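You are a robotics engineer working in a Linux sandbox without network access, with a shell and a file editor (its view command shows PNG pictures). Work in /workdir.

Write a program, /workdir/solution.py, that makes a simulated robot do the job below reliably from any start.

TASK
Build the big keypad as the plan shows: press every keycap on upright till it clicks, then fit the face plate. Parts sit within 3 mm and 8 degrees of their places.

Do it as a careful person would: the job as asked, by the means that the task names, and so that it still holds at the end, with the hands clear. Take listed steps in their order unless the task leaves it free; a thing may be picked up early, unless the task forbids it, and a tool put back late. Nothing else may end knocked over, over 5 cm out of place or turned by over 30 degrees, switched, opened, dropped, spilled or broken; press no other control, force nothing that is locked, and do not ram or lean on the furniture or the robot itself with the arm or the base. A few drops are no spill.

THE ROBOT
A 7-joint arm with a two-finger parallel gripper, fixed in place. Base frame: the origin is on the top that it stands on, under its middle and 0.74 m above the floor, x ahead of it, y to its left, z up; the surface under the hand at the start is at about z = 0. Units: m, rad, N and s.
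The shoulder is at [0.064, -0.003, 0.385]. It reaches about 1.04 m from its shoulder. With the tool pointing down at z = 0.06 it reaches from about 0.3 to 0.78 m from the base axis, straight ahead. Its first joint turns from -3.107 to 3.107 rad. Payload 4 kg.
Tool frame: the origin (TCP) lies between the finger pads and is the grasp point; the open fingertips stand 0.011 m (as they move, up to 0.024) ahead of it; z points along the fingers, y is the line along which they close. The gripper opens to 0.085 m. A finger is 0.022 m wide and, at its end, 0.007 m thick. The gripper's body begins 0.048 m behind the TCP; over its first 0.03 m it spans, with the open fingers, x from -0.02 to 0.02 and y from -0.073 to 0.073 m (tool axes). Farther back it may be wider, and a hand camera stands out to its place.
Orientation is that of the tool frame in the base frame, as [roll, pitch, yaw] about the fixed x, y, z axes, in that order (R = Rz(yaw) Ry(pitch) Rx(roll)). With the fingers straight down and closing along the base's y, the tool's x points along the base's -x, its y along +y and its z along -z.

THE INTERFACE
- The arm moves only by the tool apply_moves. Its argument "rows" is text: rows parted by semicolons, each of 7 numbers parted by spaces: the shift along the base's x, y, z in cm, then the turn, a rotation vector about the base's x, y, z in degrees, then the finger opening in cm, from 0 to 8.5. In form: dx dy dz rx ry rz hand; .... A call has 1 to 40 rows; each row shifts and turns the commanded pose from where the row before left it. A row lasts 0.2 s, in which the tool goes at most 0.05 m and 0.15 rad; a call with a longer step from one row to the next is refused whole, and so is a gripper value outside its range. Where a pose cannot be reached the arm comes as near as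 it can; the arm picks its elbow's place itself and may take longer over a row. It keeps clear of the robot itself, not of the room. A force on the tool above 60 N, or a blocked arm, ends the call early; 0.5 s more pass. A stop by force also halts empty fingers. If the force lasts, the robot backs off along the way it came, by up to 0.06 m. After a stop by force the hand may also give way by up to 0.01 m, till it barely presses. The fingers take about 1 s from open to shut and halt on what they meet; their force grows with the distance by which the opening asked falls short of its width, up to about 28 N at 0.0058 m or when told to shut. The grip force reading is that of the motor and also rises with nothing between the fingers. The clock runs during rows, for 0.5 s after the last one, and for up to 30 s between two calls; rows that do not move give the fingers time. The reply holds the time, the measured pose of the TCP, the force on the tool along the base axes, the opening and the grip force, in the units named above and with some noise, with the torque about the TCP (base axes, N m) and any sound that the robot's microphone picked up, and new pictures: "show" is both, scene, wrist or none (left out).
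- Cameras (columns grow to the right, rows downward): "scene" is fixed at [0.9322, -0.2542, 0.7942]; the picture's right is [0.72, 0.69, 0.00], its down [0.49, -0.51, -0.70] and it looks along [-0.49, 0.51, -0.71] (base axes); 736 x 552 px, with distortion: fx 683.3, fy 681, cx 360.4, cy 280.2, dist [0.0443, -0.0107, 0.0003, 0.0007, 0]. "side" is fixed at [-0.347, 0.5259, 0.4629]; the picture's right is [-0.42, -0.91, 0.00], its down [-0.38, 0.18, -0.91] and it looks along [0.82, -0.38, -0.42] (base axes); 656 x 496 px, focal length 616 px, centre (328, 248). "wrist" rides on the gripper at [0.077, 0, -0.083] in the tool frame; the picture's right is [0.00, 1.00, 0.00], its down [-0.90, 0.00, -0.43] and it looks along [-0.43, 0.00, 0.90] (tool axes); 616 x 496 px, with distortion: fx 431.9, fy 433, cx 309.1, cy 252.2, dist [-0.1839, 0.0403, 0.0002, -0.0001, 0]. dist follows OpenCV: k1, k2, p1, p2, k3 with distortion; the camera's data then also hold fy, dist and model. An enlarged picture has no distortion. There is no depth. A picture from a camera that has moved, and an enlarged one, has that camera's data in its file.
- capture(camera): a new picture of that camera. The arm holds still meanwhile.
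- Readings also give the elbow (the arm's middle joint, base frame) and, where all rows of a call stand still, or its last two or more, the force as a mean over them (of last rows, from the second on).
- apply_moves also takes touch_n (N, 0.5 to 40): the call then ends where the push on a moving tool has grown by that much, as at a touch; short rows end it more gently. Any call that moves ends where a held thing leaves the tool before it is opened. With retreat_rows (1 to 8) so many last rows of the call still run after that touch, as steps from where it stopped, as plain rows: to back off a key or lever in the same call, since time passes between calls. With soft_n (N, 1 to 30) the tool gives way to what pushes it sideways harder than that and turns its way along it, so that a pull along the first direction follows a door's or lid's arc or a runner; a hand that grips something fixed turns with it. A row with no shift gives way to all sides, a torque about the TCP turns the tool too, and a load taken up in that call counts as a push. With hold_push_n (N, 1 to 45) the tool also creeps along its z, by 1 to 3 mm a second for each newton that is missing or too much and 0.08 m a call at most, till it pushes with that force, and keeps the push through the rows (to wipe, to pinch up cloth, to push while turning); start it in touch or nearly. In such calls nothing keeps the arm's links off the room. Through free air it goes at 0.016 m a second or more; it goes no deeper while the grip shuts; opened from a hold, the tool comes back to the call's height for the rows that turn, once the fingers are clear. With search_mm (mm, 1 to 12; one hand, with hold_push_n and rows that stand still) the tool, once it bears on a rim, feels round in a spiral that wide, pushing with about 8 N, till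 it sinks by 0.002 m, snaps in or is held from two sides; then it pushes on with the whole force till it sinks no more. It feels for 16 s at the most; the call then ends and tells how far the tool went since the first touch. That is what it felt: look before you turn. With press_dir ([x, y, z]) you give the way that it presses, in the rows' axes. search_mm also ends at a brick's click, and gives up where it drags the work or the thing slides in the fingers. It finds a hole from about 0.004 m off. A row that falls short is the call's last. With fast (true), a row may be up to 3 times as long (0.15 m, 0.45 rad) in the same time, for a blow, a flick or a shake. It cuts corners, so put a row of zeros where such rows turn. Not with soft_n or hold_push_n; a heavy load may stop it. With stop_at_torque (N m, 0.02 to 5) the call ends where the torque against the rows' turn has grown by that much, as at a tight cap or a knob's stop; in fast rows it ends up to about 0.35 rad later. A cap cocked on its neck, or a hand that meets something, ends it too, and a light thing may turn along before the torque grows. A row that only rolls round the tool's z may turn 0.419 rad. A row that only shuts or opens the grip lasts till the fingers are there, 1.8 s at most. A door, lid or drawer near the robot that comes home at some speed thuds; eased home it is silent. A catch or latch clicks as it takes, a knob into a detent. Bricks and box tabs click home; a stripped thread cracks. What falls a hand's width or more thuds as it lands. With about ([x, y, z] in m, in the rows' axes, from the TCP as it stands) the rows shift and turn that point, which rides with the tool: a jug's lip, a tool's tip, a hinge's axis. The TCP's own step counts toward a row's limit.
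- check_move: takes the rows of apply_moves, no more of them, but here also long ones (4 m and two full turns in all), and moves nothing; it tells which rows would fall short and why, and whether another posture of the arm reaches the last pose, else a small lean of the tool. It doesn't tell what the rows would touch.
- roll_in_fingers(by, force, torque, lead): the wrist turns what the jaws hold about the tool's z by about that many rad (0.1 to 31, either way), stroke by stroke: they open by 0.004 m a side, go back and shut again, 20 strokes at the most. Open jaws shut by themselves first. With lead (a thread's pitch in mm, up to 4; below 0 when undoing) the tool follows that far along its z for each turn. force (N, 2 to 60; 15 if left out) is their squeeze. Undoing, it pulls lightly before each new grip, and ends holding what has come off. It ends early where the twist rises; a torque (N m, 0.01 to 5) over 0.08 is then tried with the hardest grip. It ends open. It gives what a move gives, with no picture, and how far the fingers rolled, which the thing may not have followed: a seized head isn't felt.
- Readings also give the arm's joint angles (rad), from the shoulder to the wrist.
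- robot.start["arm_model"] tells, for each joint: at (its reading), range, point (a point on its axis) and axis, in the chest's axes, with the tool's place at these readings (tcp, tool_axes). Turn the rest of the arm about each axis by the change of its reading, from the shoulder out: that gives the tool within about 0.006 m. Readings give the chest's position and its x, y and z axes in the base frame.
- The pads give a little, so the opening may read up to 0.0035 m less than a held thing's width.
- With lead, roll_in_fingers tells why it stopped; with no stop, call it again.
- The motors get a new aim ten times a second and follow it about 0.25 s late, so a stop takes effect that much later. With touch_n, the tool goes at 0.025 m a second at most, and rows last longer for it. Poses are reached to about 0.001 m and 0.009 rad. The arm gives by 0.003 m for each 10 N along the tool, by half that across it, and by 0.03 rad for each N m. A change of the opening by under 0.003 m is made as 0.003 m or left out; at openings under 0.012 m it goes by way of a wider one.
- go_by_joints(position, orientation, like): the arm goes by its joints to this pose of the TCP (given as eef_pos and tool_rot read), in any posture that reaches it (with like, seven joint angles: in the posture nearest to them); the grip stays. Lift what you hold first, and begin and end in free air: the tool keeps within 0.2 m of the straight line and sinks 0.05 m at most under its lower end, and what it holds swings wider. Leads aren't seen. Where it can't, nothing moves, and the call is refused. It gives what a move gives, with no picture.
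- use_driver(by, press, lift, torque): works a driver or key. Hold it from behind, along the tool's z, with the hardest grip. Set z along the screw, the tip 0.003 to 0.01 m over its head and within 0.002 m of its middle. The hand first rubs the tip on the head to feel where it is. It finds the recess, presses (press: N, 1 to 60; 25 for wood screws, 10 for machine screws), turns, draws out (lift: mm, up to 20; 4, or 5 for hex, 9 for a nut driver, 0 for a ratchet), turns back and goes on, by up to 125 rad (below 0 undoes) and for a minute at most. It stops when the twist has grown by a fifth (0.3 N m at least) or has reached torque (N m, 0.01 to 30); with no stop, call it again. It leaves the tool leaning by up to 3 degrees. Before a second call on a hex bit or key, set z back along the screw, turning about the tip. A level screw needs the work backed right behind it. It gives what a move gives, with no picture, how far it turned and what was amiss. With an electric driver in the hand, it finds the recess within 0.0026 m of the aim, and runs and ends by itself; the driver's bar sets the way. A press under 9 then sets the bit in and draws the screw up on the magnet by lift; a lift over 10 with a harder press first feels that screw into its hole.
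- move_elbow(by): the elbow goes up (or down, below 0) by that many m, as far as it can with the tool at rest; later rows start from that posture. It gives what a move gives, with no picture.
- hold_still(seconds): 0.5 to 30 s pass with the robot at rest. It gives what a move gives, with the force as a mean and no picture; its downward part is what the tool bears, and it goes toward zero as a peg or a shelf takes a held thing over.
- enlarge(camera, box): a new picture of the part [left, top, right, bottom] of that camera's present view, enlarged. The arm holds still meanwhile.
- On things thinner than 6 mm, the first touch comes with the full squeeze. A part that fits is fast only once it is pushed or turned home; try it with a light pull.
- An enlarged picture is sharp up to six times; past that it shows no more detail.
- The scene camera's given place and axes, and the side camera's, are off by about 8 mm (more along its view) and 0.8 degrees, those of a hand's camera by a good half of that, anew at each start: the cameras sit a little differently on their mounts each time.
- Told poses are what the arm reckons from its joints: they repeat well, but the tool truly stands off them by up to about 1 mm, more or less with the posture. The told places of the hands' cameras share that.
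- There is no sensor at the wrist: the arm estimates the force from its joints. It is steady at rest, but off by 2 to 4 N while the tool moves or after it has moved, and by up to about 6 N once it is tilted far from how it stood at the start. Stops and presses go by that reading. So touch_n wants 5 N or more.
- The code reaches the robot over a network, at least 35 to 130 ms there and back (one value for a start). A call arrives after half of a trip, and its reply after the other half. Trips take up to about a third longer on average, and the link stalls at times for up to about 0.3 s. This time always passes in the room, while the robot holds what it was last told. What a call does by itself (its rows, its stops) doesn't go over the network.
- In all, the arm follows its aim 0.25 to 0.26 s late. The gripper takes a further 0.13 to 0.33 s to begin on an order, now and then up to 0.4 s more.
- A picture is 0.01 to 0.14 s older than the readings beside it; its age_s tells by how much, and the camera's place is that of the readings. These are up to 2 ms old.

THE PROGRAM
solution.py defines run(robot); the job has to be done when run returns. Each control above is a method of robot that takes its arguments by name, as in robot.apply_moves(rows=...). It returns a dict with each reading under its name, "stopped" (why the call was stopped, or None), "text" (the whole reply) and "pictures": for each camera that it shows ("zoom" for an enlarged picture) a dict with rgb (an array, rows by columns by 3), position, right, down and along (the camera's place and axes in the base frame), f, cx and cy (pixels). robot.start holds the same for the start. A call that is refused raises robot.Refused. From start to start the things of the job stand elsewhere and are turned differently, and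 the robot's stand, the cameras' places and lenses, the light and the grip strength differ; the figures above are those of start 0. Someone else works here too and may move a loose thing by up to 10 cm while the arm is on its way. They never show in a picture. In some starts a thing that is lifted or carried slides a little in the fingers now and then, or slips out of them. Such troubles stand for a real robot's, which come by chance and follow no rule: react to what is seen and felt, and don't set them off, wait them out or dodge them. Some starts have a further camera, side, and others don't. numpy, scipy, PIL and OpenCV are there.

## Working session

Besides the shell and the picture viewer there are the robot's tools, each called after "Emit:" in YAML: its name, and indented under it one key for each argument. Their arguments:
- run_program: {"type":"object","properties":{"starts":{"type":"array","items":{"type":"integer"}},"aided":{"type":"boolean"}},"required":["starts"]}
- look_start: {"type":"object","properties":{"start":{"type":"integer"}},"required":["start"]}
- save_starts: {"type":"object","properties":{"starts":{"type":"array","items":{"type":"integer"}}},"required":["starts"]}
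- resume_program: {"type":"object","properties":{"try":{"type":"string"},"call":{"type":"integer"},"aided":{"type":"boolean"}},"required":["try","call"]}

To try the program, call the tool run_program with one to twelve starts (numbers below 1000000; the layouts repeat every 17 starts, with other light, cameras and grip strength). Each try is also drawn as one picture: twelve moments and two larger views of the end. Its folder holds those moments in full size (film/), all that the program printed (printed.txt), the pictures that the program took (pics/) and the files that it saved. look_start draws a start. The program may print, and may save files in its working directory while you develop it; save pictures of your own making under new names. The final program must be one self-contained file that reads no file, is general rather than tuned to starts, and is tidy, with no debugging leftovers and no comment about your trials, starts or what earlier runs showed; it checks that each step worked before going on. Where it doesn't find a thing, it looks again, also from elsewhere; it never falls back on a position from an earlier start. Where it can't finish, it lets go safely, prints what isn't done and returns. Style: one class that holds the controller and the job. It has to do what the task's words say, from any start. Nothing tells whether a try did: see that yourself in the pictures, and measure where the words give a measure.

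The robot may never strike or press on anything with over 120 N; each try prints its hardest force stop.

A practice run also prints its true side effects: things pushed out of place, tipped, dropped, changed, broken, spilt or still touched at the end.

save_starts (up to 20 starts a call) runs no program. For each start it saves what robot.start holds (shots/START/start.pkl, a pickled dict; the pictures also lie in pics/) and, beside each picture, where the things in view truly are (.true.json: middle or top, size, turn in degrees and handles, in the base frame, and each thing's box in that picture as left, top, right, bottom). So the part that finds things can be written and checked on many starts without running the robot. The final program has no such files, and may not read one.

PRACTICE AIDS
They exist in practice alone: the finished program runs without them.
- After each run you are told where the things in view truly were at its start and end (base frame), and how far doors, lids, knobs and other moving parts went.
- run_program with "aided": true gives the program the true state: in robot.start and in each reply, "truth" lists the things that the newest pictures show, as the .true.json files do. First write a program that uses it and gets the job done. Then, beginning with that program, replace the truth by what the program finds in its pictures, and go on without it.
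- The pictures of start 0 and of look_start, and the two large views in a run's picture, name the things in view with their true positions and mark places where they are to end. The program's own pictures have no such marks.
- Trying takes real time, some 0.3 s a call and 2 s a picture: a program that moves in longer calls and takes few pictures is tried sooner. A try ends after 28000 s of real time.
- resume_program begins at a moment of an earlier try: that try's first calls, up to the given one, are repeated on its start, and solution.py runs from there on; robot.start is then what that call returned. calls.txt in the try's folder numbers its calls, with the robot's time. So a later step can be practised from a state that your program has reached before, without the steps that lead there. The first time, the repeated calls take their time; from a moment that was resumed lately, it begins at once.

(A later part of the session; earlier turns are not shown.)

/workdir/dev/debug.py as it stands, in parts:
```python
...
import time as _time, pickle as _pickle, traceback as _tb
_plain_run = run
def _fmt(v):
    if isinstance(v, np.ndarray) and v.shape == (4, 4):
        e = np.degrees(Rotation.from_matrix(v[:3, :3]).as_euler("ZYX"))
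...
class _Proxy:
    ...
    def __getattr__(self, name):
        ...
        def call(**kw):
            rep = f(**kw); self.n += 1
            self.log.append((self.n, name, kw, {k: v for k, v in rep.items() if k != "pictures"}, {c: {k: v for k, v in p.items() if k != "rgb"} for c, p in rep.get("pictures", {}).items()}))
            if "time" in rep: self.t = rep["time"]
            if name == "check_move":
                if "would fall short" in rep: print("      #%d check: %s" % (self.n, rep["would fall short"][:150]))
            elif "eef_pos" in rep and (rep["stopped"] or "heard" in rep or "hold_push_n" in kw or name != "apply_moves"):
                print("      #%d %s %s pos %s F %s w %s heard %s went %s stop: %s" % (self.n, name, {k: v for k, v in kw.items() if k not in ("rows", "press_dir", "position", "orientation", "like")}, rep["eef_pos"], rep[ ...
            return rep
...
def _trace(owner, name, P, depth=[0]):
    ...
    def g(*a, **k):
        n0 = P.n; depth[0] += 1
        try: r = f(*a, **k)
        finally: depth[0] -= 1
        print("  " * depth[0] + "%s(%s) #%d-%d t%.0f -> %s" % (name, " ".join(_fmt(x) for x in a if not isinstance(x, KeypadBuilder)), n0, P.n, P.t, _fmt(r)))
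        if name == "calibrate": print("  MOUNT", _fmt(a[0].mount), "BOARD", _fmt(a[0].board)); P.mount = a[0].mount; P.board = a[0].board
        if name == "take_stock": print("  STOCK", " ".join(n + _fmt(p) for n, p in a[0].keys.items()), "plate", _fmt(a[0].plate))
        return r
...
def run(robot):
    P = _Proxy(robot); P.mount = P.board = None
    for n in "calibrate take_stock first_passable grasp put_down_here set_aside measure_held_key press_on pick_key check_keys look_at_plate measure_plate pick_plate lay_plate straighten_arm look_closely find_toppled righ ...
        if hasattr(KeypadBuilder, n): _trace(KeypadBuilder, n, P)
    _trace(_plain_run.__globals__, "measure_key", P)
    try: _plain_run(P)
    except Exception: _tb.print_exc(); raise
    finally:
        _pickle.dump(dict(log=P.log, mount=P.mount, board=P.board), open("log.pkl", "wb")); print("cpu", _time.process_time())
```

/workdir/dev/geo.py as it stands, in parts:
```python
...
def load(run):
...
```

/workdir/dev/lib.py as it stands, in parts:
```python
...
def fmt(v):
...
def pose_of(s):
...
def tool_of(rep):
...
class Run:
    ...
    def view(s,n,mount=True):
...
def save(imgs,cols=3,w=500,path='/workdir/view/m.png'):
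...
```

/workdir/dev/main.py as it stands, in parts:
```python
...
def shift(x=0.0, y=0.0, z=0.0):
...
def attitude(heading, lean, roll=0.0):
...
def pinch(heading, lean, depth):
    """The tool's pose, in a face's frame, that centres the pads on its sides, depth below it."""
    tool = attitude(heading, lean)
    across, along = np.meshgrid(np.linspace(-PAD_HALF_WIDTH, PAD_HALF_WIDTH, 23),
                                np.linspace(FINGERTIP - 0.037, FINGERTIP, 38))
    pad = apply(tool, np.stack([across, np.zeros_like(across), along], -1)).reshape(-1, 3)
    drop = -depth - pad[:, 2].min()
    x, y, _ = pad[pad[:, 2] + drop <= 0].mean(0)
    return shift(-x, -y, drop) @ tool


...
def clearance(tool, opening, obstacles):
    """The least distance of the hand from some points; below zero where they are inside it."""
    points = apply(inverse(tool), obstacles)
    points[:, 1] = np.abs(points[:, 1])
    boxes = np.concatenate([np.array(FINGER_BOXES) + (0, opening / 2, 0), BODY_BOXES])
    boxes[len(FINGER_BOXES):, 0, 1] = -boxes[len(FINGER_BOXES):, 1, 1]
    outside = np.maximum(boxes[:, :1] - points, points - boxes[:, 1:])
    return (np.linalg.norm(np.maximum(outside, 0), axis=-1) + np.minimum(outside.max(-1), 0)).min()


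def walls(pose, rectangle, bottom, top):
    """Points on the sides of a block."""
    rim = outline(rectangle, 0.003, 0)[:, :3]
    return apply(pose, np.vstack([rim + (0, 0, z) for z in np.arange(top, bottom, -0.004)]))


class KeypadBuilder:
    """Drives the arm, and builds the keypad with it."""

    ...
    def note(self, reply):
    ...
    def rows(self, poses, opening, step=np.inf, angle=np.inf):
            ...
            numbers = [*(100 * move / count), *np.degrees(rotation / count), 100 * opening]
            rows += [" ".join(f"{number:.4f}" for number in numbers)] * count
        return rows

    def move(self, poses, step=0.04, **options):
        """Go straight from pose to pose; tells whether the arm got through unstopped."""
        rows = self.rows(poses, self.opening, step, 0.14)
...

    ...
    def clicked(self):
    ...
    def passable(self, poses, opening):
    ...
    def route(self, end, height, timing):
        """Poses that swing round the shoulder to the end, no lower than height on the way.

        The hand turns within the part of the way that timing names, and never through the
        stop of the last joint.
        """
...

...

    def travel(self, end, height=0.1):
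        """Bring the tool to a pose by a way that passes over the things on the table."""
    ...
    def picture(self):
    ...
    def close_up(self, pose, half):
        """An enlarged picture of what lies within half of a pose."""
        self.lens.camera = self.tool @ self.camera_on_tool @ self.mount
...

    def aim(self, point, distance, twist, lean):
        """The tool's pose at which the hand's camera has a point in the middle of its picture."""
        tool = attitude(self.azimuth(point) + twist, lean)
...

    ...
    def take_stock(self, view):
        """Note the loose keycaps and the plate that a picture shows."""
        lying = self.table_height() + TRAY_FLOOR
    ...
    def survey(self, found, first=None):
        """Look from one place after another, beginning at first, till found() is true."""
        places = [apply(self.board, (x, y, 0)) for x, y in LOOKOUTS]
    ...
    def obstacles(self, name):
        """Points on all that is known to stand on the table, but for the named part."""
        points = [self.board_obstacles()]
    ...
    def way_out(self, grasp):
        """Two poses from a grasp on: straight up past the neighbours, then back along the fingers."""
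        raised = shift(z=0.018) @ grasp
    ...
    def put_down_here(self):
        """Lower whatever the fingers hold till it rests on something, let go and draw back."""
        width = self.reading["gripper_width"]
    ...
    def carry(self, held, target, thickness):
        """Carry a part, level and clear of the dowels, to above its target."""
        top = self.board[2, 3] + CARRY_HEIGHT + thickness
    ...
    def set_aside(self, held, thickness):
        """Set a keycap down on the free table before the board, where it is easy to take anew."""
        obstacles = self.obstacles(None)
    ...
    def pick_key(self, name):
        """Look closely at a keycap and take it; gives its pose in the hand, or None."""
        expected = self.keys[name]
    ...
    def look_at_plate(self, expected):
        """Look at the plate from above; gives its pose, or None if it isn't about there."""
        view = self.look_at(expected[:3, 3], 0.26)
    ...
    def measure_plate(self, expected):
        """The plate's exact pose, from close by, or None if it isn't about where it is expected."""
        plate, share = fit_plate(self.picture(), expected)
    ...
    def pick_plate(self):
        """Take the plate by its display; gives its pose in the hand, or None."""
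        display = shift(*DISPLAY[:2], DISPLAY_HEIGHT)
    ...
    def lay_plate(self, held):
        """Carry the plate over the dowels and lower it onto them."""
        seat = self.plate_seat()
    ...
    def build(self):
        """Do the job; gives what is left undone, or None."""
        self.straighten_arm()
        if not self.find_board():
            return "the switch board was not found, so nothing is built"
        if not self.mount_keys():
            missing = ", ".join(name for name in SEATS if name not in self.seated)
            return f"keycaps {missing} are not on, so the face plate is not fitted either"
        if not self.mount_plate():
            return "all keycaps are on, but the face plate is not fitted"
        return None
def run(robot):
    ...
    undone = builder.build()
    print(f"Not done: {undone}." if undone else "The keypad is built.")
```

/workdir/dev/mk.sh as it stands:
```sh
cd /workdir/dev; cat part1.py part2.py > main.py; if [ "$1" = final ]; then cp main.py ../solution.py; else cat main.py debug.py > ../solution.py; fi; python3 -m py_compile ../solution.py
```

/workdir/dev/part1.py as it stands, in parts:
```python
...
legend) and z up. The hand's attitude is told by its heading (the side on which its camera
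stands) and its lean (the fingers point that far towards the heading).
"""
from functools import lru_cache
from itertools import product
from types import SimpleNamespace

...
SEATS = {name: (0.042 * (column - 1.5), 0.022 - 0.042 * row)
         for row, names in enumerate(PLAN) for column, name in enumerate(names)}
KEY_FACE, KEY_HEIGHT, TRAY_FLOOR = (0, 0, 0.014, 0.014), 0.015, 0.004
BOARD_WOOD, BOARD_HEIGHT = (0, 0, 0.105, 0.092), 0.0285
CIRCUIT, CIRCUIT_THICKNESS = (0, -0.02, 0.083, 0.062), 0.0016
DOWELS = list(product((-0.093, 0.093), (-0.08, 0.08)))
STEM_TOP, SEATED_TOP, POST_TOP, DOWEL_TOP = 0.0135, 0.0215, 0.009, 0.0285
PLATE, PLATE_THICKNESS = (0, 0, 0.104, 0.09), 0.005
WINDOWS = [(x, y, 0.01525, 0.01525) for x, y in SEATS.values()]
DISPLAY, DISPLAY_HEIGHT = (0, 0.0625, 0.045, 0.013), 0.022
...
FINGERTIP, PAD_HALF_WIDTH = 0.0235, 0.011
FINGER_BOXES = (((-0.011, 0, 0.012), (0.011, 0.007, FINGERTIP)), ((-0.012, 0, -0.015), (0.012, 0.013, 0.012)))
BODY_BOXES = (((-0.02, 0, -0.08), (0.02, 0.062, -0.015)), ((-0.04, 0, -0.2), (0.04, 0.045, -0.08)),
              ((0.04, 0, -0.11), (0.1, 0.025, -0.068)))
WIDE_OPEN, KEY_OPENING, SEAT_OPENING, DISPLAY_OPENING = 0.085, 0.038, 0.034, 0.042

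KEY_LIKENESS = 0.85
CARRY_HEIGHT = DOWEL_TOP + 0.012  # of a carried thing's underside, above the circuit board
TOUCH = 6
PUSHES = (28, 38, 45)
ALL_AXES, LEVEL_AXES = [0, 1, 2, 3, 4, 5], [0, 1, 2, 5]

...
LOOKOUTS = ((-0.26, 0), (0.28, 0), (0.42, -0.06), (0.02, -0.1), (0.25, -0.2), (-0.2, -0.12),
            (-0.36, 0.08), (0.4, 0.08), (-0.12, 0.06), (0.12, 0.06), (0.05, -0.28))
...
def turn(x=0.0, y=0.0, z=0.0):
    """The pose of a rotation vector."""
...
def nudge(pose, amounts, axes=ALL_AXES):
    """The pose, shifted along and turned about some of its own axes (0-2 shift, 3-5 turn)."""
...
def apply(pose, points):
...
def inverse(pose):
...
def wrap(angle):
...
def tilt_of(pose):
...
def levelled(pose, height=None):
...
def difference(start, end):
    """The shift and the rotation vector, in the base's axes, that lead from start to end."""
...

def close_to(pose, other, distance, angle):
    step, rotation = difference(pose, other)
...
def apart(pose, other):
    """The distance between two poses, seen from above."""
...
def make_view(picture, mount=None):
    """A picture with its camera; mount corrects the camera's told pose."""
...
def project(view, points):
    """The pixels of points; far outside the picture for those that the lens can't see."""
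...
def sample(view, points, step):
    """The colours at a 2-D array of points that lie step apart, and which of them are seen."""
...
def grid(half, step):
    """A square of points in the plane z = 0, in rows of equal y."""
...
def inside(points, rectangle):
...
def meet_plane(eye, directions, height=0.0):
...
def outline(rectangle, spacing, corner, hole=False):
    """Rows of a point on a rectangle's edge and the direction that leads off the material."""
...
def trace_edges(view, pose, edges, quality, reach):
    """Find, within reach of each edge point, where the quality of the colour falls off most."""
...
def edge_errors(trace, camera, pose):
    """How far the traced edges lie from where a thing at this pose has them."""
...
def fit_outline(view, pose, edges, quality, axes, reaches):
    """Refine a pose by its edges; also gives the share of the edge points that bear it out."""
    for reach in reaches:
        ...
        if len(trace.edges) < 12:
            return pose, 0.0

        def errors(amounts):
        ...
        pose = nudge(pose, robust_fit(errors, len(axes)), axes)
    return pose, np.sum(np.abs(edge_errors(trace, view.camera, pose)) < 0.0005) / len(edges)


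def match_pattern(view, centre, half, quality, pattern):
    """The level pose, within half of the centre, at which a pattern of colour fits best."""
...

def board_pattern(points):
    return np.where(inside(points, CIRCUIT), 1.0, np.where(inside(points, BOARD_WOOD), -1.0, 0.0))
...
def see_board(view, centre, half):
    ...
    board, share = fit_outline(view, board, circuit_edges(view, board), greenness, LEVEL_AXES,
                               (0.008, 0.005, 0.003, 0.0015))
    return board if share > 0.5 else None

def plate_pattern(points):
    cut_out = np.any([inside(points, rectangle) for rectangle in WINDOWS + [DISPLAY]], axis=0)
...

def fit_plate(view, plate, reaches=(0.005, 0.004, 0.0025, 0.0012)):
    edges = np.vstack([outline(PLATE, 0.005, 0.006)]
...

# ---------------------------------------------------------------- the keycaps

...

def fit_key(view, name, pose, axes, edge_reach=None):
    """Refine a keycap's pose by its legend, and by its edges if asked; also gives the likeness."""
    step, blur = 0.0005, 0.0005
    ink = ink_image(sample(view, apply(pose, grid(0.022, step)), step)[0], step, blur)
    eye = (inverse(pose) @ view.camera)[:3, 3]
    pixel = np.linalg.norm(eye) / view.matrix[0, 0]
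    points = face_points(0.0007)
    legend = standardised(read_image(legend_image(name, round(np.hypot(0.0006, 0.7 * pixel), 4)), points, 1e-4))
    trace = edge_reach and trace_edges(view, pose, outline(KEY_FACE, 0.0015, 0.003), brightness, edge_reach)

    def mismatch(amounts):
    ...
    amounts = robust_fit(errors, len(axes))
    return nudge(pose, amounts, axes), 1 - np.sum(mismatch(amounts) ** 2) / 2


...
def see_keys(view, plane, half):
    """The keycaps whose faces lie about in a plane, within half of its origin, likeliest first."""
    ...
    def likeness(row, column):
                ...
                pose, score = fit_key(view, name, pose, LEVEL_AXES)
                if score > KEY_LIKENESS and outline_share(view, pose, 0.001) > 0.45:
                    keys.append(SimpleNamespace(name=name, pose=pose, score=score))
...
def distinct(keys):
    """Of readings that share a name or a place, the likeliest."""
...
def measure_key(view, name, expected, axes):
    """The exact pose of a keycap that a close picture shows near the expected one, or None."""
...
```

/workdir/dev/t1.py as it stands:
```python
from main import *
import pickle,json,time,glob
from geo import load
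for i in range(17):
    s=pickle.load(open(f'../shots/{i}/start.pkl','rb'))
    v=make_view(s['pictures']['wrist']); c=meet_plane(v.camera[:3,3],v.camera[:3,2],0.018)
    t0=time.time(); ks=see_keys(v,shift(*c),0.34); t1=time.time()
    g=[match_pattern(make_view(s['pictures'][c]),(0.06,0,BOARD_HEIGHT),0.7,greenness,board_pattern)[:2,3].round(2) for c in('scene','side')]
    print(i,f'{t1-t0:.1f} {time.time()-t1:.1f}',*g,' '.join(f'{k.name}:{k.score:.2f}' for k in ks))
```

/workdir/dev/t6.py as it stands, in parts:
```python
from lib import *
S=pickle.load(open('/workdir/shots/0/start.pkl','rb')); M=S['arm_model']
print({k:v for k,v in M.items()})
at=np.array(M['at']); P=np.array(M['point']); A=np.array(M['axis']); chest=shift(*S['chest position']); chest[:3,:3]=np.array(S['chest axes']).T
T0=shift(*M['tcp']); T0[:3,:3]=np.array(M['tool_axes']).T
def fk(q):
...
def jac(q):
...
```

```bash
cd /workdir/dev; cat > e4.py <<'EOF'

def run(robot):
    P=_Proxy(robot); b=KeypadBuilder(P)
    def rep(tag): print(tag,P.t,b.reading['elbow'],b.reading['joint angles'],b.reading['eef_pos'],b.reading['stopped'])
    b.travel(shift(0.5,0.0,0.25)@attitude(0,0)); rep('a')
    for by in(-0.1,-0.1,0.1,0.3):
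        r=b.note(P.move_elbow(by=by)); rep('elbow %s'%by)
    print(r['text'])
    q=np.array(b.reading['joint angles'])
    for like in([0.6,0.9,-0.9,1.7,0.7,1.1,-0.5],[0,0.7,0,1.7,0,0.8,0]):
        b.note(P.go_by_joints(position=b.reading['eef_pos'],orientation=b.reading['tool_rot'],like=like)); rep('joints')
    for p,h in(((0.5,-0.1,0.40),1.4),((0.5,-0.1,0.62),1.4),((0.5,-0.15,0.62),2.1),((0.5,-0.15,0.40),2.1)):
        t=shift(*p)@attitude(h,1.9)
        via=[shift(0.5,-0.1,0.3)@attitude(1.4,0.2)] if h==1.4 and p[2]<0.5 else []
        if b.passable(via+[t],0.085): b.move(via+[t,t]); rep('v'); b.picture()
    _pickle.dump(dict(log=P.log, mount=None, board=None), open("log.pkl", "wb"))
EOF
cat main.py debug.py e4.py > ../solution.py
```

```text
(no output)
```

Emit:
run_program:
  starts: [0]

```text
start 0: the program ran to its end; ended at 26 s after 16 calls; force stops 0; side effects: none; picture: runs/008_start0/film.png
truly, at the start (base frame, m): face plate middle [0.712, 0.33, 0.018], turned 0.0 degrees; number keycap middle [0.09, 0.239, 0.012], turned 8.0 degrees; clear keycap middle [0.15, 0.239, 0.012], turned -5.0 degrees; number keycap middle [0.21, 0.239, 0.012], turned 84.0 degrees; number keycap middle [0.27, 0.239, 0.012], turned -12.0 degrees; number keycap middle [0.09, 0.311, 0.012], turned -6.0 degrees; number keycap middle [0.15, 0.311, 0.012], turned -88.0 degrees; confirm keycap middle [0.21, 0.311, 0.012], turned 4.0 degrees; number keycap middle [0.27, 0.311, 0.012], turned 14.0 degrees; number keycap middle [0.621, 0.195, 0.012], turned -7.0 degrees; number keycap middle [0.681, 0.194, 0.012], turned 6.0 degrees; cancel keycap middle [0.741, 0.194, 0.012], turned -3.0 degrees; number keycap middle [0.801, 0.193, 0.012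], turned 93.0 degrees; keypad plan middle [0.439, 0.555, 0.133], turned 0.0 degrees; switch board middle [0.45, 0.27, 0.029], turned 0.0 degrees; small keycap tray middle [0.18, 0.275, 0.006], turned 0.0 degrees
truly, at the end (base frame, m): face plate middle [0.712, 0.33, 0.018], turned 0.0 degrees; number keycap middle [0.09, 0.239, 0.012], turned 8.0 degrees; clear keycap middle [0.15, 0.239, 0.012], turned -5.0 degrees; number keycap middle [0.21, 0.239, 0.012], turned 84.0 degrees; number keycap middle [0.27, 0.239, 0.012], turned -12.0 degrees; number keycap middle [0.09, 0.311, 0.012], turned -6.0 degrees; number keycap middle [0.15, 0.311, 0.012], turned -88.0 degrees; confirm keycap middle [0.21, 0.311, 0.012], turned 4.0 degrees; number keycap middle [0.27, 0.311, 0.012], turned 14.0 degrees; number keycap middle [0.621, 0.195, 0.012], turned -7.0 degrees; number keycap middle [0.681, 0.194, 0.012], turned 6.0 degrees; cancel keycap middle [0.741, 0.194, 0.012], turned -3.0 degrees; number keycap middle [0.801, 0.193, 0.012], turned 93.0 degrees
a 6.7 [0.2618, 0.096, 0.7411] [0.475, 0.552, 0.705, 1.787, -0.426, 0.962, 0.401] [0.4997, 0.0, 0.2493] None
      #3 move_elbow {'by': -0.1} pos [0.4998, 0.0004, 0.2489] F [-0.4, -1.6, 1.7] w 0.0851 heard None went None stop: None
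elbow -0.1 8.9 [0.302, 0.231, 0.6401] [0.794, 0.904, 1.433, 1.798, -0.929, 1.325, 0.869] [0.4998, 0.0004, 0.2489] None
      #4 move_elbow {'by': -0.1} pos [0.4999, 0.0002, 0.2489] F [-1.1, -0.4, 2.4] w 0.0851 heard None went None stop: None
elbow -0.1 10.4 [0.337, 0.27, 0.551] [0.805, 1.15, 1.723, 1.798, -1.124, 1.613, 1.031] [0.4999, 0.0002, 0.2489] None
      #5 move_elbow {'by': 0.1} pos [0.4999, 0.0003, 0.2492] F [1.6, -2.4, 1.1] w 0.0851 heard None went None stop: None
elbow 0.1 12.0 [0.2981, 0.223, 0.651] [0.785, 0.871, 1.391, 1.796, -0.899, 1.29, 0.843] [0.4999, 0.0003, 0.2492] None
      #6 move_elbow {'by': 0.3} pos [0.5, 0.0003, 0.2494] F [1.3, -0.6, 1.5] w 0.0851 heard None went None stop: None
elbow 0.3 14.4 [0.2601, 0.0729, 0.7479] [0.379, 0.52, 0.553, 1.784, -0.33, 0.932, 0.311] [0.5, 0.0003, 0.2494] None
time: 14.4
eef_pos: [0.5, 0.0003, 0.2494]
tool_rot: [3.14, 0.0, -0.003]
wrist_force: [1.3, -0.6, 1.5]
moment: [0.04, 0.13, -0.05]
gripper_width: 0.0851
finger_force: 0.0
joint angles: [0.379, 0.52, 0.553, 1.784, -0.33, 0.932, 0.311]
elbow: [0.2601, 0.0729, 0.7479]
out of reach, approached as far as the arm can: row 1
chest position: [-0.0001, -0.0001, 0.3848]
chest axes: [[1.0, 0.0, 0.0], [0.0, 1.0, 0.0], [0.0, 0.0, 1.0]]
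      #7 go_by_joints {} pos [0.5, -0.0001, 0.249] F [0.6, -0.2, 0.7] w 0.0851 heard None went None stop: None
joints 17.0 [0.257, -0.0309, 0.7552] [-0.129, 0.496, -0.18, 1.765, 0.108, 0.892, -0.101] [0.5, -0.0001, 0.249] None
      #8 go_by_joints {} pos [0.5, 0.0, 0.249] F [0.6, -0.3, 0.7] w 0.0851 heard None went None stop: None
joints 17.8 [0.257, -0.0309, 0.7552] [-0.127, 0.496, -0.18, 1.765, 0.108, 0.892, -0.101] [0.5, 0.0, 0.249] None
v 23.5 [0.1723, -0.4011, 0.4479] [-1.278, 1.435, -1.025, 1.417, -0.634, 1.557, 2.115] [0.5, -0.1008, 0.3995] None
v 25.7 [0.143, -0.363, 0.582] [-1.321, 1.098, -1.22, 1.374, -0.88, 1.567, 1.799] [0.4994, -0.0993, 0.6208] None
      #15 check: row 1 (row 1: joint 6 at its end (1 is at the shoulder); short by 0.009 m and 0.14 rad; no clear posture reaches the last pose from here; it does with
      #16 check: row 1 (row 1: joint 6 at its end (1 is at the shoulder); short by 0.062 m and 0.192 rad; no clear posture reaches the last pose from here; it does wit
```

```bash
cd /workdir/dev; ls ../runs/008_start0/pics; cat ../runs/008_start0/pics/0[1-9]*wrist.json; python3 mont.py 2 616 ../runs/008_start0/pics/0[1-9]*wrist.png
```

```text
000_scene.json
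000_scene.png
000_side.json
000_side.png
000_wrist.json
000_wrist.png
015_wrist.json
015_wrist.png
018_wrist.json
018_wrist.png
{"position": [0.4821, -0.2027, 0.446], "right": [0.9854, -0.1702, -0.002], "down": [-0.0218, -0.1146, -0.9932], "along": [0.1687, 0.9787, -0.1166], "f": 431.9, "cx": 309.1, "cy": 252.2, "fy": 433.0, "dist": [-0.1839, 0.0403, 0.0002, -0.0001, 0], "model": "radial", "age_s": 0.112}{"position": [0.4816, -0.2013, 0.6667], "right": [0.9857, -0.1685, 0.0024], "down": [-0.0172, -0.1147, -0.9932], "along": [0.1676, 0.979, -0.1159], "f": 431.9, "cx": 309.1, "cy": 252.2, "fy": 433.0, "dist": [-0.1839, 0.0403, 0.0002, -0.0001, 0], "model": "radial", "age_s": 0.087}
```

View /workdir/view/m.png

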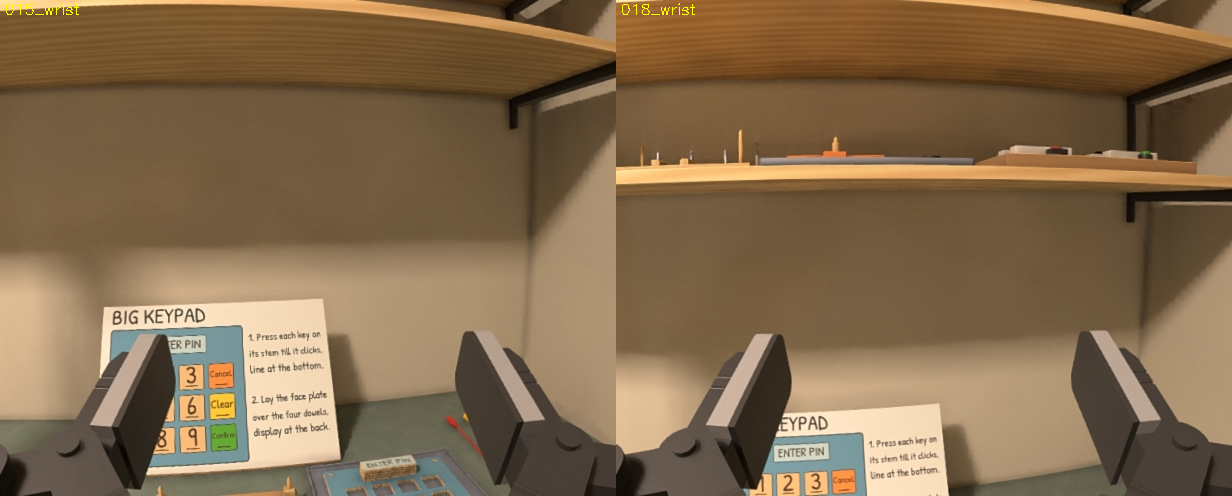

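```bash
cd /workdir/dev; cat > t7.py <<'EOF'
from lib import *
R=Run('006')
ims=[]
for n in (14,18,22):
    n=min(R.pics,key=lambda k:abs(k-n)); v=R.view(n); eye=(inverse(R.board)@v.camera)[:3,3]
    for name in ('1','5','Confirm'):
        x,y=SEATS[name]; c=project(v,apply(R.board,[(x,y,0.004)]))[0].astype(int)
        im=cv2.resize(v.blurred[0].astype(np.uint8),None,fx=6,fy=6,interpolation=cv2.INTER_CUBIC)
        for z,h,col in((0,0.007,(255,0,0)),(0.005,0.007,(0,255,255))):
            for u,w in project(v,apply(R.board@shift(x,y,z),outline((0,0,h,h),0.0015,0)[:,:3])): cv2.circle(im,(int(u*6+2.5),int(w*6+2.5)),1,col,-1)
        ims.append(im[max(0,c[1]*6-150):c[1]*6+150,max(0,c[0]*6-150):c[0]*6+150])
save([i for i in ims if i.shape[:2]==(300,300)][:8],4,300)
EOF
python3 t7.py; cat > t8.py <<'EOF'
from lib import *
import re
R=Run('006')
faces={}
for l in open(R.dir+'/printed.txt'):
    m=re.match(r'\s+measure_key\(view (\w+) <.*?> \[0 1 2 3 4 5\]\) #(\d+)-\d+ t\d+ -> (<.*>)',l)
    if m and len(faces.setdefault(m[1],[]))<6:
        v=R.view(int(m[2])); p=pose_of(m[3])
        if tilt_of(p)>0.05: continue
        p,sh=fit_outline(v,p,outline(KEY_FACE,0.001,0.003),brightness,ALL_AXES,(0.0005,0.0004))
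        if tilt_of(p)>0.012: continue
        col=sample(v,apply(p,grid(0.016,0.0001)),0.0001)[0]; faces[m[1]].append((col,fit_key(v,m[1],p,[2])[1]))
print({k:[round(s,2) for _,s in f] for k,f in faces.items()})
pickle.dump(faces,open('faces2.pkl','wb'))
EOF
python3 t8.py
```

```text
{'8': [np.float32(0.99), np.float32(0.99), np.float32(0.99), np.float32(0.99), np.float32(0.99), np.float32(0.99)], '4': [np.float32(0.99), np.float32(0.99), np.float32(0.99), np.float32(0.99), np.float32(0.99), np.float32(0.99)], 'Cancel': [np.float32(0.98), np.float32(0.98), np.float32(0.98), np.float32(0.97), np.float32(0.98), np.float32(0.98)], '3': [np.float32(0.99), np.float32(0.99), np.float32(0.99), np.float32(0.99), np.float32(0.99), np.float32(0.99)], '2': [np.float32(0.99), np.float32(0.99), np.float32(0.99), np.float32(0.99), np.float32(0.99), np.float32(0.99)], 'Clear': [np.float32(0.99), np.float32(0.99)], '6': [np.float32(0.99)], 'Confirm': [np.float32(0.98)], '9': [np.float32(0.99)], '1': [np.float32(0.99), np.float32(0.99), np.float32(0.99), np.float32(0.99), np.float32(0.99), np.float32(0.99)], '7': [np.float32(0.98), np.float32(0.98)], '5': [np.float32(0.99), np.float32(0.99), np.float32(0.99), np.float32(0.99), np.float32(0.99), np.float32(0.99)]}
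```

View /workdir/view/m.png

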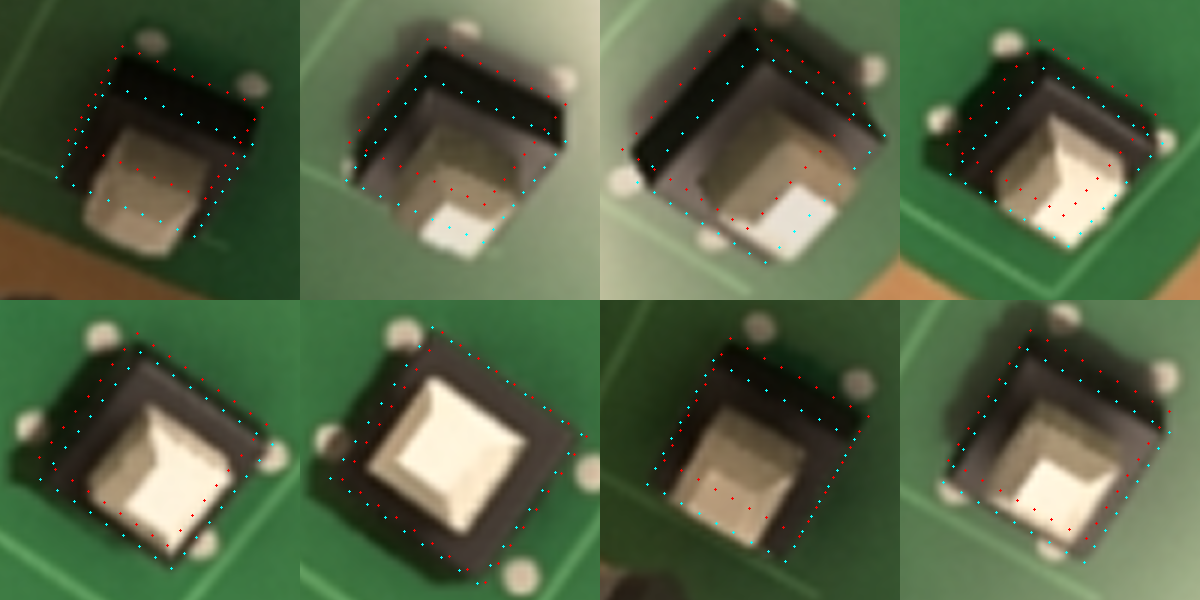

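```bash
cd /workdir/dev; cat > t9.py <<'EOF'
from t6 import *
R=Run('006')
def show(a,b):
    cmd=None
    for n,name,kw,rep,_ in R.log[a-1:b]:
        if name!='apply_moves': continue
        r=np.array([x.split() for x in kw['rows'].split(';')],float); d=r.sum(0)
        print(n,len(r),'cmd',(d[:3]*10).round(1),d[3:6].round(2),'->',fmt(tool_of(rep)),rep['wrist_force'],kw.get('touch_n'),bool(rep['stopped']))
show(37,51); show(91,95); show(101,103)
# deviation of joint-linear swings
for n in (45,37,380,1420,30):
    q=np.array([e for e in R.log[:n] if 'joint angles' in e[3]][-1][3]['joint angles']); T=fk(q)[0]; qs=[q]
    for i in range(12):
        for sw in (0.1,0):
            Tc,J=jac(q); _,p,a=fk(q); free=np.linalg.svd(J)[2][-1]; line=(p[5]-p[1])/np.linalg.norm(p[5]-p[1])
            q=q+np.linalg.pinv(J)@np.concatenate(difference(Tc,T))+free*sw/((free[:3]@a[:3])@line)
        qs.append(q)
    print(n,[ (i,j,(1000*(fk((qs[i]+qs[j])/2)[0][:3,3]-T[:3,3])).round().tolist()) for i,j in((0,3),(0,6),(3,9),(0,12))], fk(qs[-1])[1][3].round(2))
EOF
python3 t9.py | tail -n +2
```

```text
37 6 cmd [ -16.6  -67.3 -111.6] [ -6.16  24.4  -15.74] -> <682.1 194.1 96.2|6.4 0.1 180.0> [1.4, -1.1, 1.6] None False
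39 5 cmd [ -0.8   0.3 -40.5] [ 0.05 -0.11 -0.11] -> <681.4 194.5 55.8|6.4 0.0 180.0> [0.5, -1.5, 2.1] 12 False
40 2 cmd [-0.1 -0.1 -4.1] [ 0.03  0.   -0.11] -> <681.4 194.6 51.9|6.4 0.0 180.0> [1.9, -0.7, 1.8] None False
41 5 cmd [ -0.1  -0.2 -18.2] [ 0.03  0.   -0.11] -> <681.6 194.5 33.7|5.9 0.0 -180.0> [0.9, -2.2, 0.7] 6 False
42 1 cmd [0. 0. 0.] [0. 0. 0.] -> <681.4 194.3 34.1|5.9 -0.1 -180.0> [0.4, -1.7, 1.1] None False
43 6 cmd [-0.1 -0.  63. ] [0. 0. 0.] -> <681.3 194.8 97.4|5.9 -0.1 -180.0> [2.1, -1.2, 0.7] None False
45 10 cmd [-252.1   12.9    0.9] [ 0.    0.   -5.66] -> <428.8 207.2 98.2|0.5 -0.3 179.8> [1.4, 0.6, 1.5] None False
47 4 cmd [  0.    1.1 -22. ] [ 0.28 -2.13 -0.74] -> <429.2 208.5 75.7|-0.4 -2.4 -179.8> [0.1, 0.0, 1.3] 12 False
48 2 cmd [-0.4 -0.2  0.5] [-0.13 -0.01  0.17] -> <429.4 208.6 76.0|-0.4 -2.5 -179.8> [0.2, 0.1, 1.2] None False
49 2 cmd [-0.6 -0.3  0.2] [-0.13  0.11  0.17] -> <428.1 207.5 76.8|0.1 -2.3 -179.8> [0.3, -1.2, 1.0] None False
50 2 cmd [ 0.7  0.8 -0.6] [-0.13 -0.06 -0.35] -> <428.8 209.0 76.1|-0.4 -2.1 179.8> [-0.3, -1.4, 0.1] None False
51 7 cmd [  0.   -0.7 -12.9] [ 0.28 -0.29  0.19] -> <428.3 208.3 70.3|-0.4 -2.5 -179.8> [2.0, -1.2, 1.0] 6 True
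92 4 cmd [ -1.1   0.6 -22.9] [ 0.   -2.58 -1.12] -> <428.2 208.5 75.1|-0.3 -2.5 180.0> [1.1, -1.2, 1.4] 12 False
93 2 cmd [ 0.1 -0.3  0.8] [ 0.1  -0.06  0.26] -> <428.9 207.7 76.4|-0.3 -2.6 -180.0> [0.8, -0.8, 1.6] None False
94 2 cmd [-0.6  0.5 -0.5] [0.05 0.06 0.26] -> <428.0 208.5 75.9|0.2 -2.6 180.0> [0.5, 0.0, 2.2] None False
95 7 cmd [  0.3  -0.3 -13. ] [ 0.09 -0.   -0.2 ] -> <428.6 208.7 72.4|0.2 -2.6 180.0> [1.4, -1.1, 2.0] 6 True
102 4 cmd [  0.2   0.3 -21.8] [ 0.04 -0.58  0.22] -> <428.8 207.6 76.5|-0.2 -3.0 180.0> [0.2, 1.0, 2.2] 12 False
103 7 cmd [ -0.4   0.5 -13. ] [0.1  0.1  0.22] -> <428.4 208.2 72.2|-0.2 -3.0 180.0> [-0.2, 0.0, 3.4] 6 True
45 [(0, 3, [-10.0, -4.0, -5.0]), (0, 6, [-41.0, -12.0, -16.0]), (3, 9, [-32.0, -7.0, -14.0]), (0, 12, [-126.0, -31.0, -36.0])] [ 0.45 -0.09  0.51]
37 [(0, 3, [-4.0, -1.0, -3.0]), (0, 6, [-14.0, -0.0, -12.0]), (3, 9, [-14.0, 4.0, -10.0]), (0, 12, [-53.0, 11.0, -37.0])] [ 0.47 -0.03  0.46]
380 [(0, 3, [-10.0, -26.0, -5.0]), (0, 6, [-21.0, -65.0, -12.0]), (3, 9, [-6.0, -20.0, -10.0]), (0, 12, [-40.0, -146.0, -14.0])] [0.39 0.25 0.47]
1420 [(0, 3, [-5.0, 4.0, 2.0]), (0, 6, [-0.0, 2.0, 1.0]), (3, 9, [-8.0, 7.0, 3.0]), (0, 12, [-8.0, 16.0, 3.0])] [0.17 0.22 0.73]
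30 [(0, 3, [-8.0, -13.0, -10.0]), (0, 6, [-28.0, -40.0, -26.0]), (3, 9, [-16.0, -19.0, -13.0]), (0, 12, [-69.0, -101.0, -42.0])] [0.43 0.07 0.57]
```

```bash
cd /workdir/dev; cp part1.py part1_v1.py; cp part2.py part2_v1.py; python3 - <<'EOF'
s=open('part1.py').read()
s=s.replace('''stands) and its lean (the fingers point that far towards the heading).
"""
from functools import lru_cache
from itertools import product
''','''stands) and its lean (the fingers point that far towards the heading). The arm works with its
elbow swung out to the front of the bench, to stay under the shelves.
"""
from functools import lru_cache
from itertools import accumulate, chain, product
''')
s=s.replace('''KEY_LIKENESS = 0.85
CARRY_HEIGHT = DOWEL_TOP + 0.012  # of a carried thing's underside, above the circuit board
TOUCH = 6
PUSHES = (28, 38, 45)
''','''# The shelves overhang the bench from this far behind the board's middle, this high above it.
SHELF_FRONT, SHELF_HEIGHT, ARM_ROOM = 0.05, 0.65, 0.09

CARRY_HEIGHT = DOWEL_TOP + 0.012  # of a carried thing's underside, above the circuit board
TOUCH, FIRM_TOUCH, PUSHES = 6, 11, (28, 37, 45)
''')
s=s.replace('''def close_to(pose''','''def steps(poses, length, angle):
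    """The poses with more put between them, so that no step is longer or turns more than given."""
    path = [poses[0]]
    for start, end in zip(poses, poses[1:]):
        move, rotation = difference(start, end)
        count = 1 + int(max(np.linalg.norm(move) / length, np.linalg.norm(rotation) / angle))
        for part in np.arange(1, count + 1) / count:
            path.append(shift(*(start[:3, 3] + part * move)) @ turn(*(part * rotation))
                        @ shift(*-start[:3, 3]) @ start)
    return path


def close_to(pose''')
old=s[s.index('def board_pattern'):s.index('def plate_pattern')]
new='''def board_pattern(points, seated=()):
    """How green the board is, with some keycaps on it."""
    green = inside(points, CIRCUIT)
    for name in seated:
        green &= ~inside(points - (*SEATS[name], 0), KEY_FACE)
    return np.where(green, 1.0, np.where(inside(points, BOARD_WOOD), -1.0, 0.0))


def circuit_edges(view, board):
    """The outline of the circuit board: its lower edge where the camera sees its side."""
    edges = outline(CIRCUIT, 0.004, 0.008)
    eye = (inverse(board) @ view.camera)[:3, 3]
    edges[np.sum((eye - edges[:, :3]) * edges[:, 3:], axis=1) > 0, 2] = -CIRCUIT_THICKNESS
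    return edges


def fit_board(view, board, reaches):
    """Refine the board's pose; None unless enough of its long and short edges bear it out."""
    board, confirmed = fit_outline(view, board, circuit_edges(view, board), greenness, LEVEL_AXES, reaches)
    counts = np.abs(confirmed[:, 3:5]).sum(0)
    return board if counts.min() >= 8 and counts.sum() >= 30 else None


def see_board(view, centre, half, seated=()):
    """The pose of the board, if the picture shows it within half of the centre."""
    board = match_pattern(view, centre, half, greenness, lambda points: board_pattern(points, seated))
    return fit_board(view, board, (0.008, 0.005, 0.003, 0.0015))


'''
s=s.replace(old,new)
s=s.replace('''also gives the share of the edge points that bear it out."""''','''also gives the edge points that bear it out."""''')
s=s.replace('''            return pose, 0.0
''','''            return pose, edges[:0]
''')
s=s.replace('''    return pose, np.sum(np.abs(edge_errors(trace, view.camera, pose)) < 0.0005) / len(edges)
''','''    return pose, trace.edges[np.abs(edge_errors(trace, view.camera, pose)) < 0.0005]
''')
old=s[s.index('def fit_plate'):s.index('# ---------------------------------------------------------------- the keycaps')]
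new='''def fit_plate(view, plate, least_share):
    """Refine the plate's pose; None unless a share of its edges bears it out."""
    edges = np.vstack([outline(PLATE, 0.005, 0.006)]
                      + [outline(window, 0.006, 0.004, hole=True) for window in WINDOWS])
    plate, confirmed = fit_outline(view, plate, edges, blueness, ALL_AXES, (0.005, 0.004, 0.0025, 0.0012))
    return plate if len(confirmed) > least_share * len(edges) else None


def see_plate(view, centre, half):
    """The pose of the face plate, if the picture shows it within half of the centre."""
    return fit_plate(view, match_pattern(view, centre, half, blueness, plate_pattern), 0.45)


'''
s=s.replace(old,new)
s=s.replace('''def fit_key(view, name, pose, axes, edge_reach=None):
    """Refine a keycap's pose by its legend, and by its edges if asked; also gives the likeness."""''','''def fit_key(view, name, pose, axes, edge_reach=None):
    """Refine a keycap's pose by its legend, and by its edges if asked.

    Also gives the likeness: by how much the legend matches better than a wrong one might.
    Edges over a side that faces the camera are left out, as the layers of card there mimic them.
    """''')
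s=s.replace('''    trace = edge_reach and trace_edges(view, pose, outline(KEY_FACE, 0.0015, 0.003), brightness, edge_reach)
''','''    edges = outline(KEY_FACE, 0.0015, 0.003)
    edges = edges[np.sum((eye - edges[:, :3]) * edges[:, 3:], axis=1) < 0.05 * eye[2]]
    trace = edge_reach and trace_edges(view, pose, edges, brightness, edge_reach)
''')
s=s.replace('''    return nudge(pose, amounts, axes), 1 - np.sum(mismatch(amounts) ** 2) / 2
''','''    return nudge(pose, amounts, axes), (0.11 if name.isdigit() else 0.2) - np.sum(mismatch(amounts) ** 2) / 2
''')
s=s.replace("if score > KEY_LIKENESS and outline_share","if score > 0 and outline_share")
open('part1.py','w').write(s)
EOF
cat > part2.py <<'EOF'

# ---------------------------------------------------------------- the arm

def arm_model(start):
    """The joints and the tool at some joint angles, in the base frame."""
    model, chest = start["arm_model"], shift(*start["chest position"])
    chest[:3, :3] = np.transpose(start["chest axes"])
    tool = shift(*model["tcp"])
    tool[:3, :3] = np.transpose(model["tool_axes"])
    return SimpleNamespace(joints=np.array(model["at"]), limits=np.array(model["range"]), tool=chest @ tool,
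                           points=apply(chest, model["point"]), axes=np.array(model["axis"]) @ chest[:3, :3].T)


def posture_at(arm, joints):
    """Where the tool, the shoulder, the elbow and the wrist are, and how the joints move the tool."""
    links = np.tile(np.eye(4), (len(joints), 1, 1))
    links[:, :3, :3] = Rotation.from_rotvec(arm.axes * (joints - arm.joints)[:, None]).as_matrix()
    links[:, :3, 3] = arm.points - np.einsum("nij,nj->ni", links[:, :3, :3], arm.points)
    frames = np.array(list(accumulate(links, np.matmul)))
    points = np.einsum("nij,nj->ni", frames[:, :3, :3], arm.points) + frames[:, :3, 3]
    axes = np.einsum("nij,nj->ni", frames[:, :3, :3], arm.axes)
    tool = frames[-1] @ arm.tool
    line = (points[5] - points[1]) / np.linalg.norm(points[5] - points[1])
    return SimpleNamespace(joints=joints, tool=tool, shoulder=points[1], elbow=points[3], wrist=points[5],
                           line=line, jacobian=np.vstack([np.cross(axes, tool[:3, 3] - points).T, axes.T]))


def swivel_of(posture):
    """How far the elbow is turned to the right, round the line from the shoulder to the wrist."""
    right, upper_arm = np.cross(posture.line, (0, 0, 1)), posture.elbow - posture.shoulder
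    return np.arctan2(upper_arm @ right, upper_arm @ np.cross(right, posture.line))


def follow(arm, posture, poses, swivel=0.0):
    """The postures in which the arm passes poses: it moves its joints as little as it can.

    With swivel, the elbow also turns by that much at each pose.
    """
    for pose in poses:
        free = np.linalg.svd(posture.jacobian)[2][-1] if swivel else np.zeros(len(posture.joints))
        extra = swivel and free * swivel / (posture.line @ posture.jacobian[3:, :3] @ free[:3])
        for change in (extra, 0.0):
            change += np.linalg.pinv(posture.jacobian) @ np.concatenate(difference(posture.tool, pose))
            posture = posture_at(arm, posture.joints + np.clip(change, -0.6, 0.6))
        yield posture


def swing_elbow(arm, posture, angle):
    """The postures through which the elbow swings by an angle while the tool is at rest."""
    count = int(np.ceil(abs(angle) / 0.1))
    return [posture, *follow(arm, posture, [posture.tool] * count, angle / max(count, 1))]


# ---------------------------------------------------------------- the hand

def attitude(heading, lean, roll=0.0):
    return turn(z=heading) @ turn(y=-lean) @ turn(x=np.pi + roll)


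def angles_of(tool):
    heading, pitch, roll = Rotation.from_matrix((tool @ turn(x=np.pi))[:3, :3]).as_euler("ZYX")
    return heading, -pitch, roll


def pinch(heading, lean, depth):
    """The tool's pose, in a face's frame, that centres the pads on its sides, depth below it."""
    tool = attitude(heading, lean)
    across, along = np.meshgrid(np.linspace(-PAD_HALF_WIDTH, PAD_HALF_WIDTH, 23),
                                np.linspace(FINGERTIP - 0.037, FINGERTIP, 38))
    pad = apply(tool, np.stack([across, np.zeros_like(across), along], -1)).reshape(-1, 3)
    drop = -depth - pad[:, 2].min()
    x, y, _ = pad[pad[:, 2] + drop <= 0].mean(0)
    return shift(-x, -y, drop) @ tool


def way_out(grasp):
    """Two poses from a grasp on: straight up past the neighbours, then back along the fingers."""
    raised = shift(z=0.018) @ grasp
    return [raised, raised @ shift(z=-0.045)]


def fingertip_height(tool):
    return apply(tool, [(side * PAD_HALF_WIDTH, 0, FINGERTIP) for side in (-1, 1)])[:, 2].min()


def clearance(tool, opening, obstacles):
    """The least distance of the hand from some points; below zero where they are inside it."""
    points = apply(inverse(tool), obstacles)
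    points[:, 1] = np.abs(points[:, 1])
    boxes = np.concatenate([np.array(FINGER_BOXES) + (0, opening / 2, 0), BODY_BOXES])
    boxes[len(FINGER_BOXES):, 0, 1] = -boxes[len(FINGER_BOXES):, 1, 1]
    outside = np.maximum(boxes[:, :1] - points, points - boxes[:, 1:])
    return (np.linalg.norm(np.maximum(outside, 0), axis=-1) + np.minimum(outside.max(-1), 0)).min()


def walls(pose, rectangle, bottom, top):
    """Points on the sides of a block."""
    rim = outline(rectangle, 0.003, 0)[:, :3]
    return apply(pose, np.vstack([rim + (0, 0, z) for z in np.arange(top, bottom, -0.004)]))


class KeypadBuilder:
    """Drives the arm, and builds the keypad with it."""

    def __init__(self, robot):
        self.robot = robot
        self.clicked = False
        self.note(robot.start)
        self.opening = WIDE_OPEN
        self.arm = arm_model(robot.start)
        joints = np.vstack([self.arm.points, self.arm.tool[:3, 3]])
        self.shoulder = np.r_[joints[0, :2], joints[1, 2]]
        self.upper_arm, self.forearm, self.hand_length = np.linalg.norm(np.diff(joints[1::2], axis=0), axis=1)
        self.lens = make_view(robot.start["pictures"]["wrist"])
        self.camera_on_tool = inverse(self.tool) @ self.lens.told
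        self.mount = np.eye(4)  # corrects the told pose of the hand's camera
        self.bench = None  # the board's pose as first seen, which tells where the shelves are
        self.board = None
        self.plate = None
        self.keys = {}  # the loose keycaps whose places are known
        self.last_seen = None  # where a keycap went missing
        self.seated = set()
        self.failed_grasps = []

    # ------------------------------------------------------------ moving

    def note(self, reply):
        """Take in the readings of a reply; tells whether the call ran to its end."""
        self.reading = reply
        self.tool = shift(*reply["eef_pos"])
        self.tool[:3, :3] = Rotation.from_euler("xyz", reply["tool_rot"]).as_matrix()
        self.clicked |= any(word in str(reply.get("heard")) for word in ("snap", "click"))
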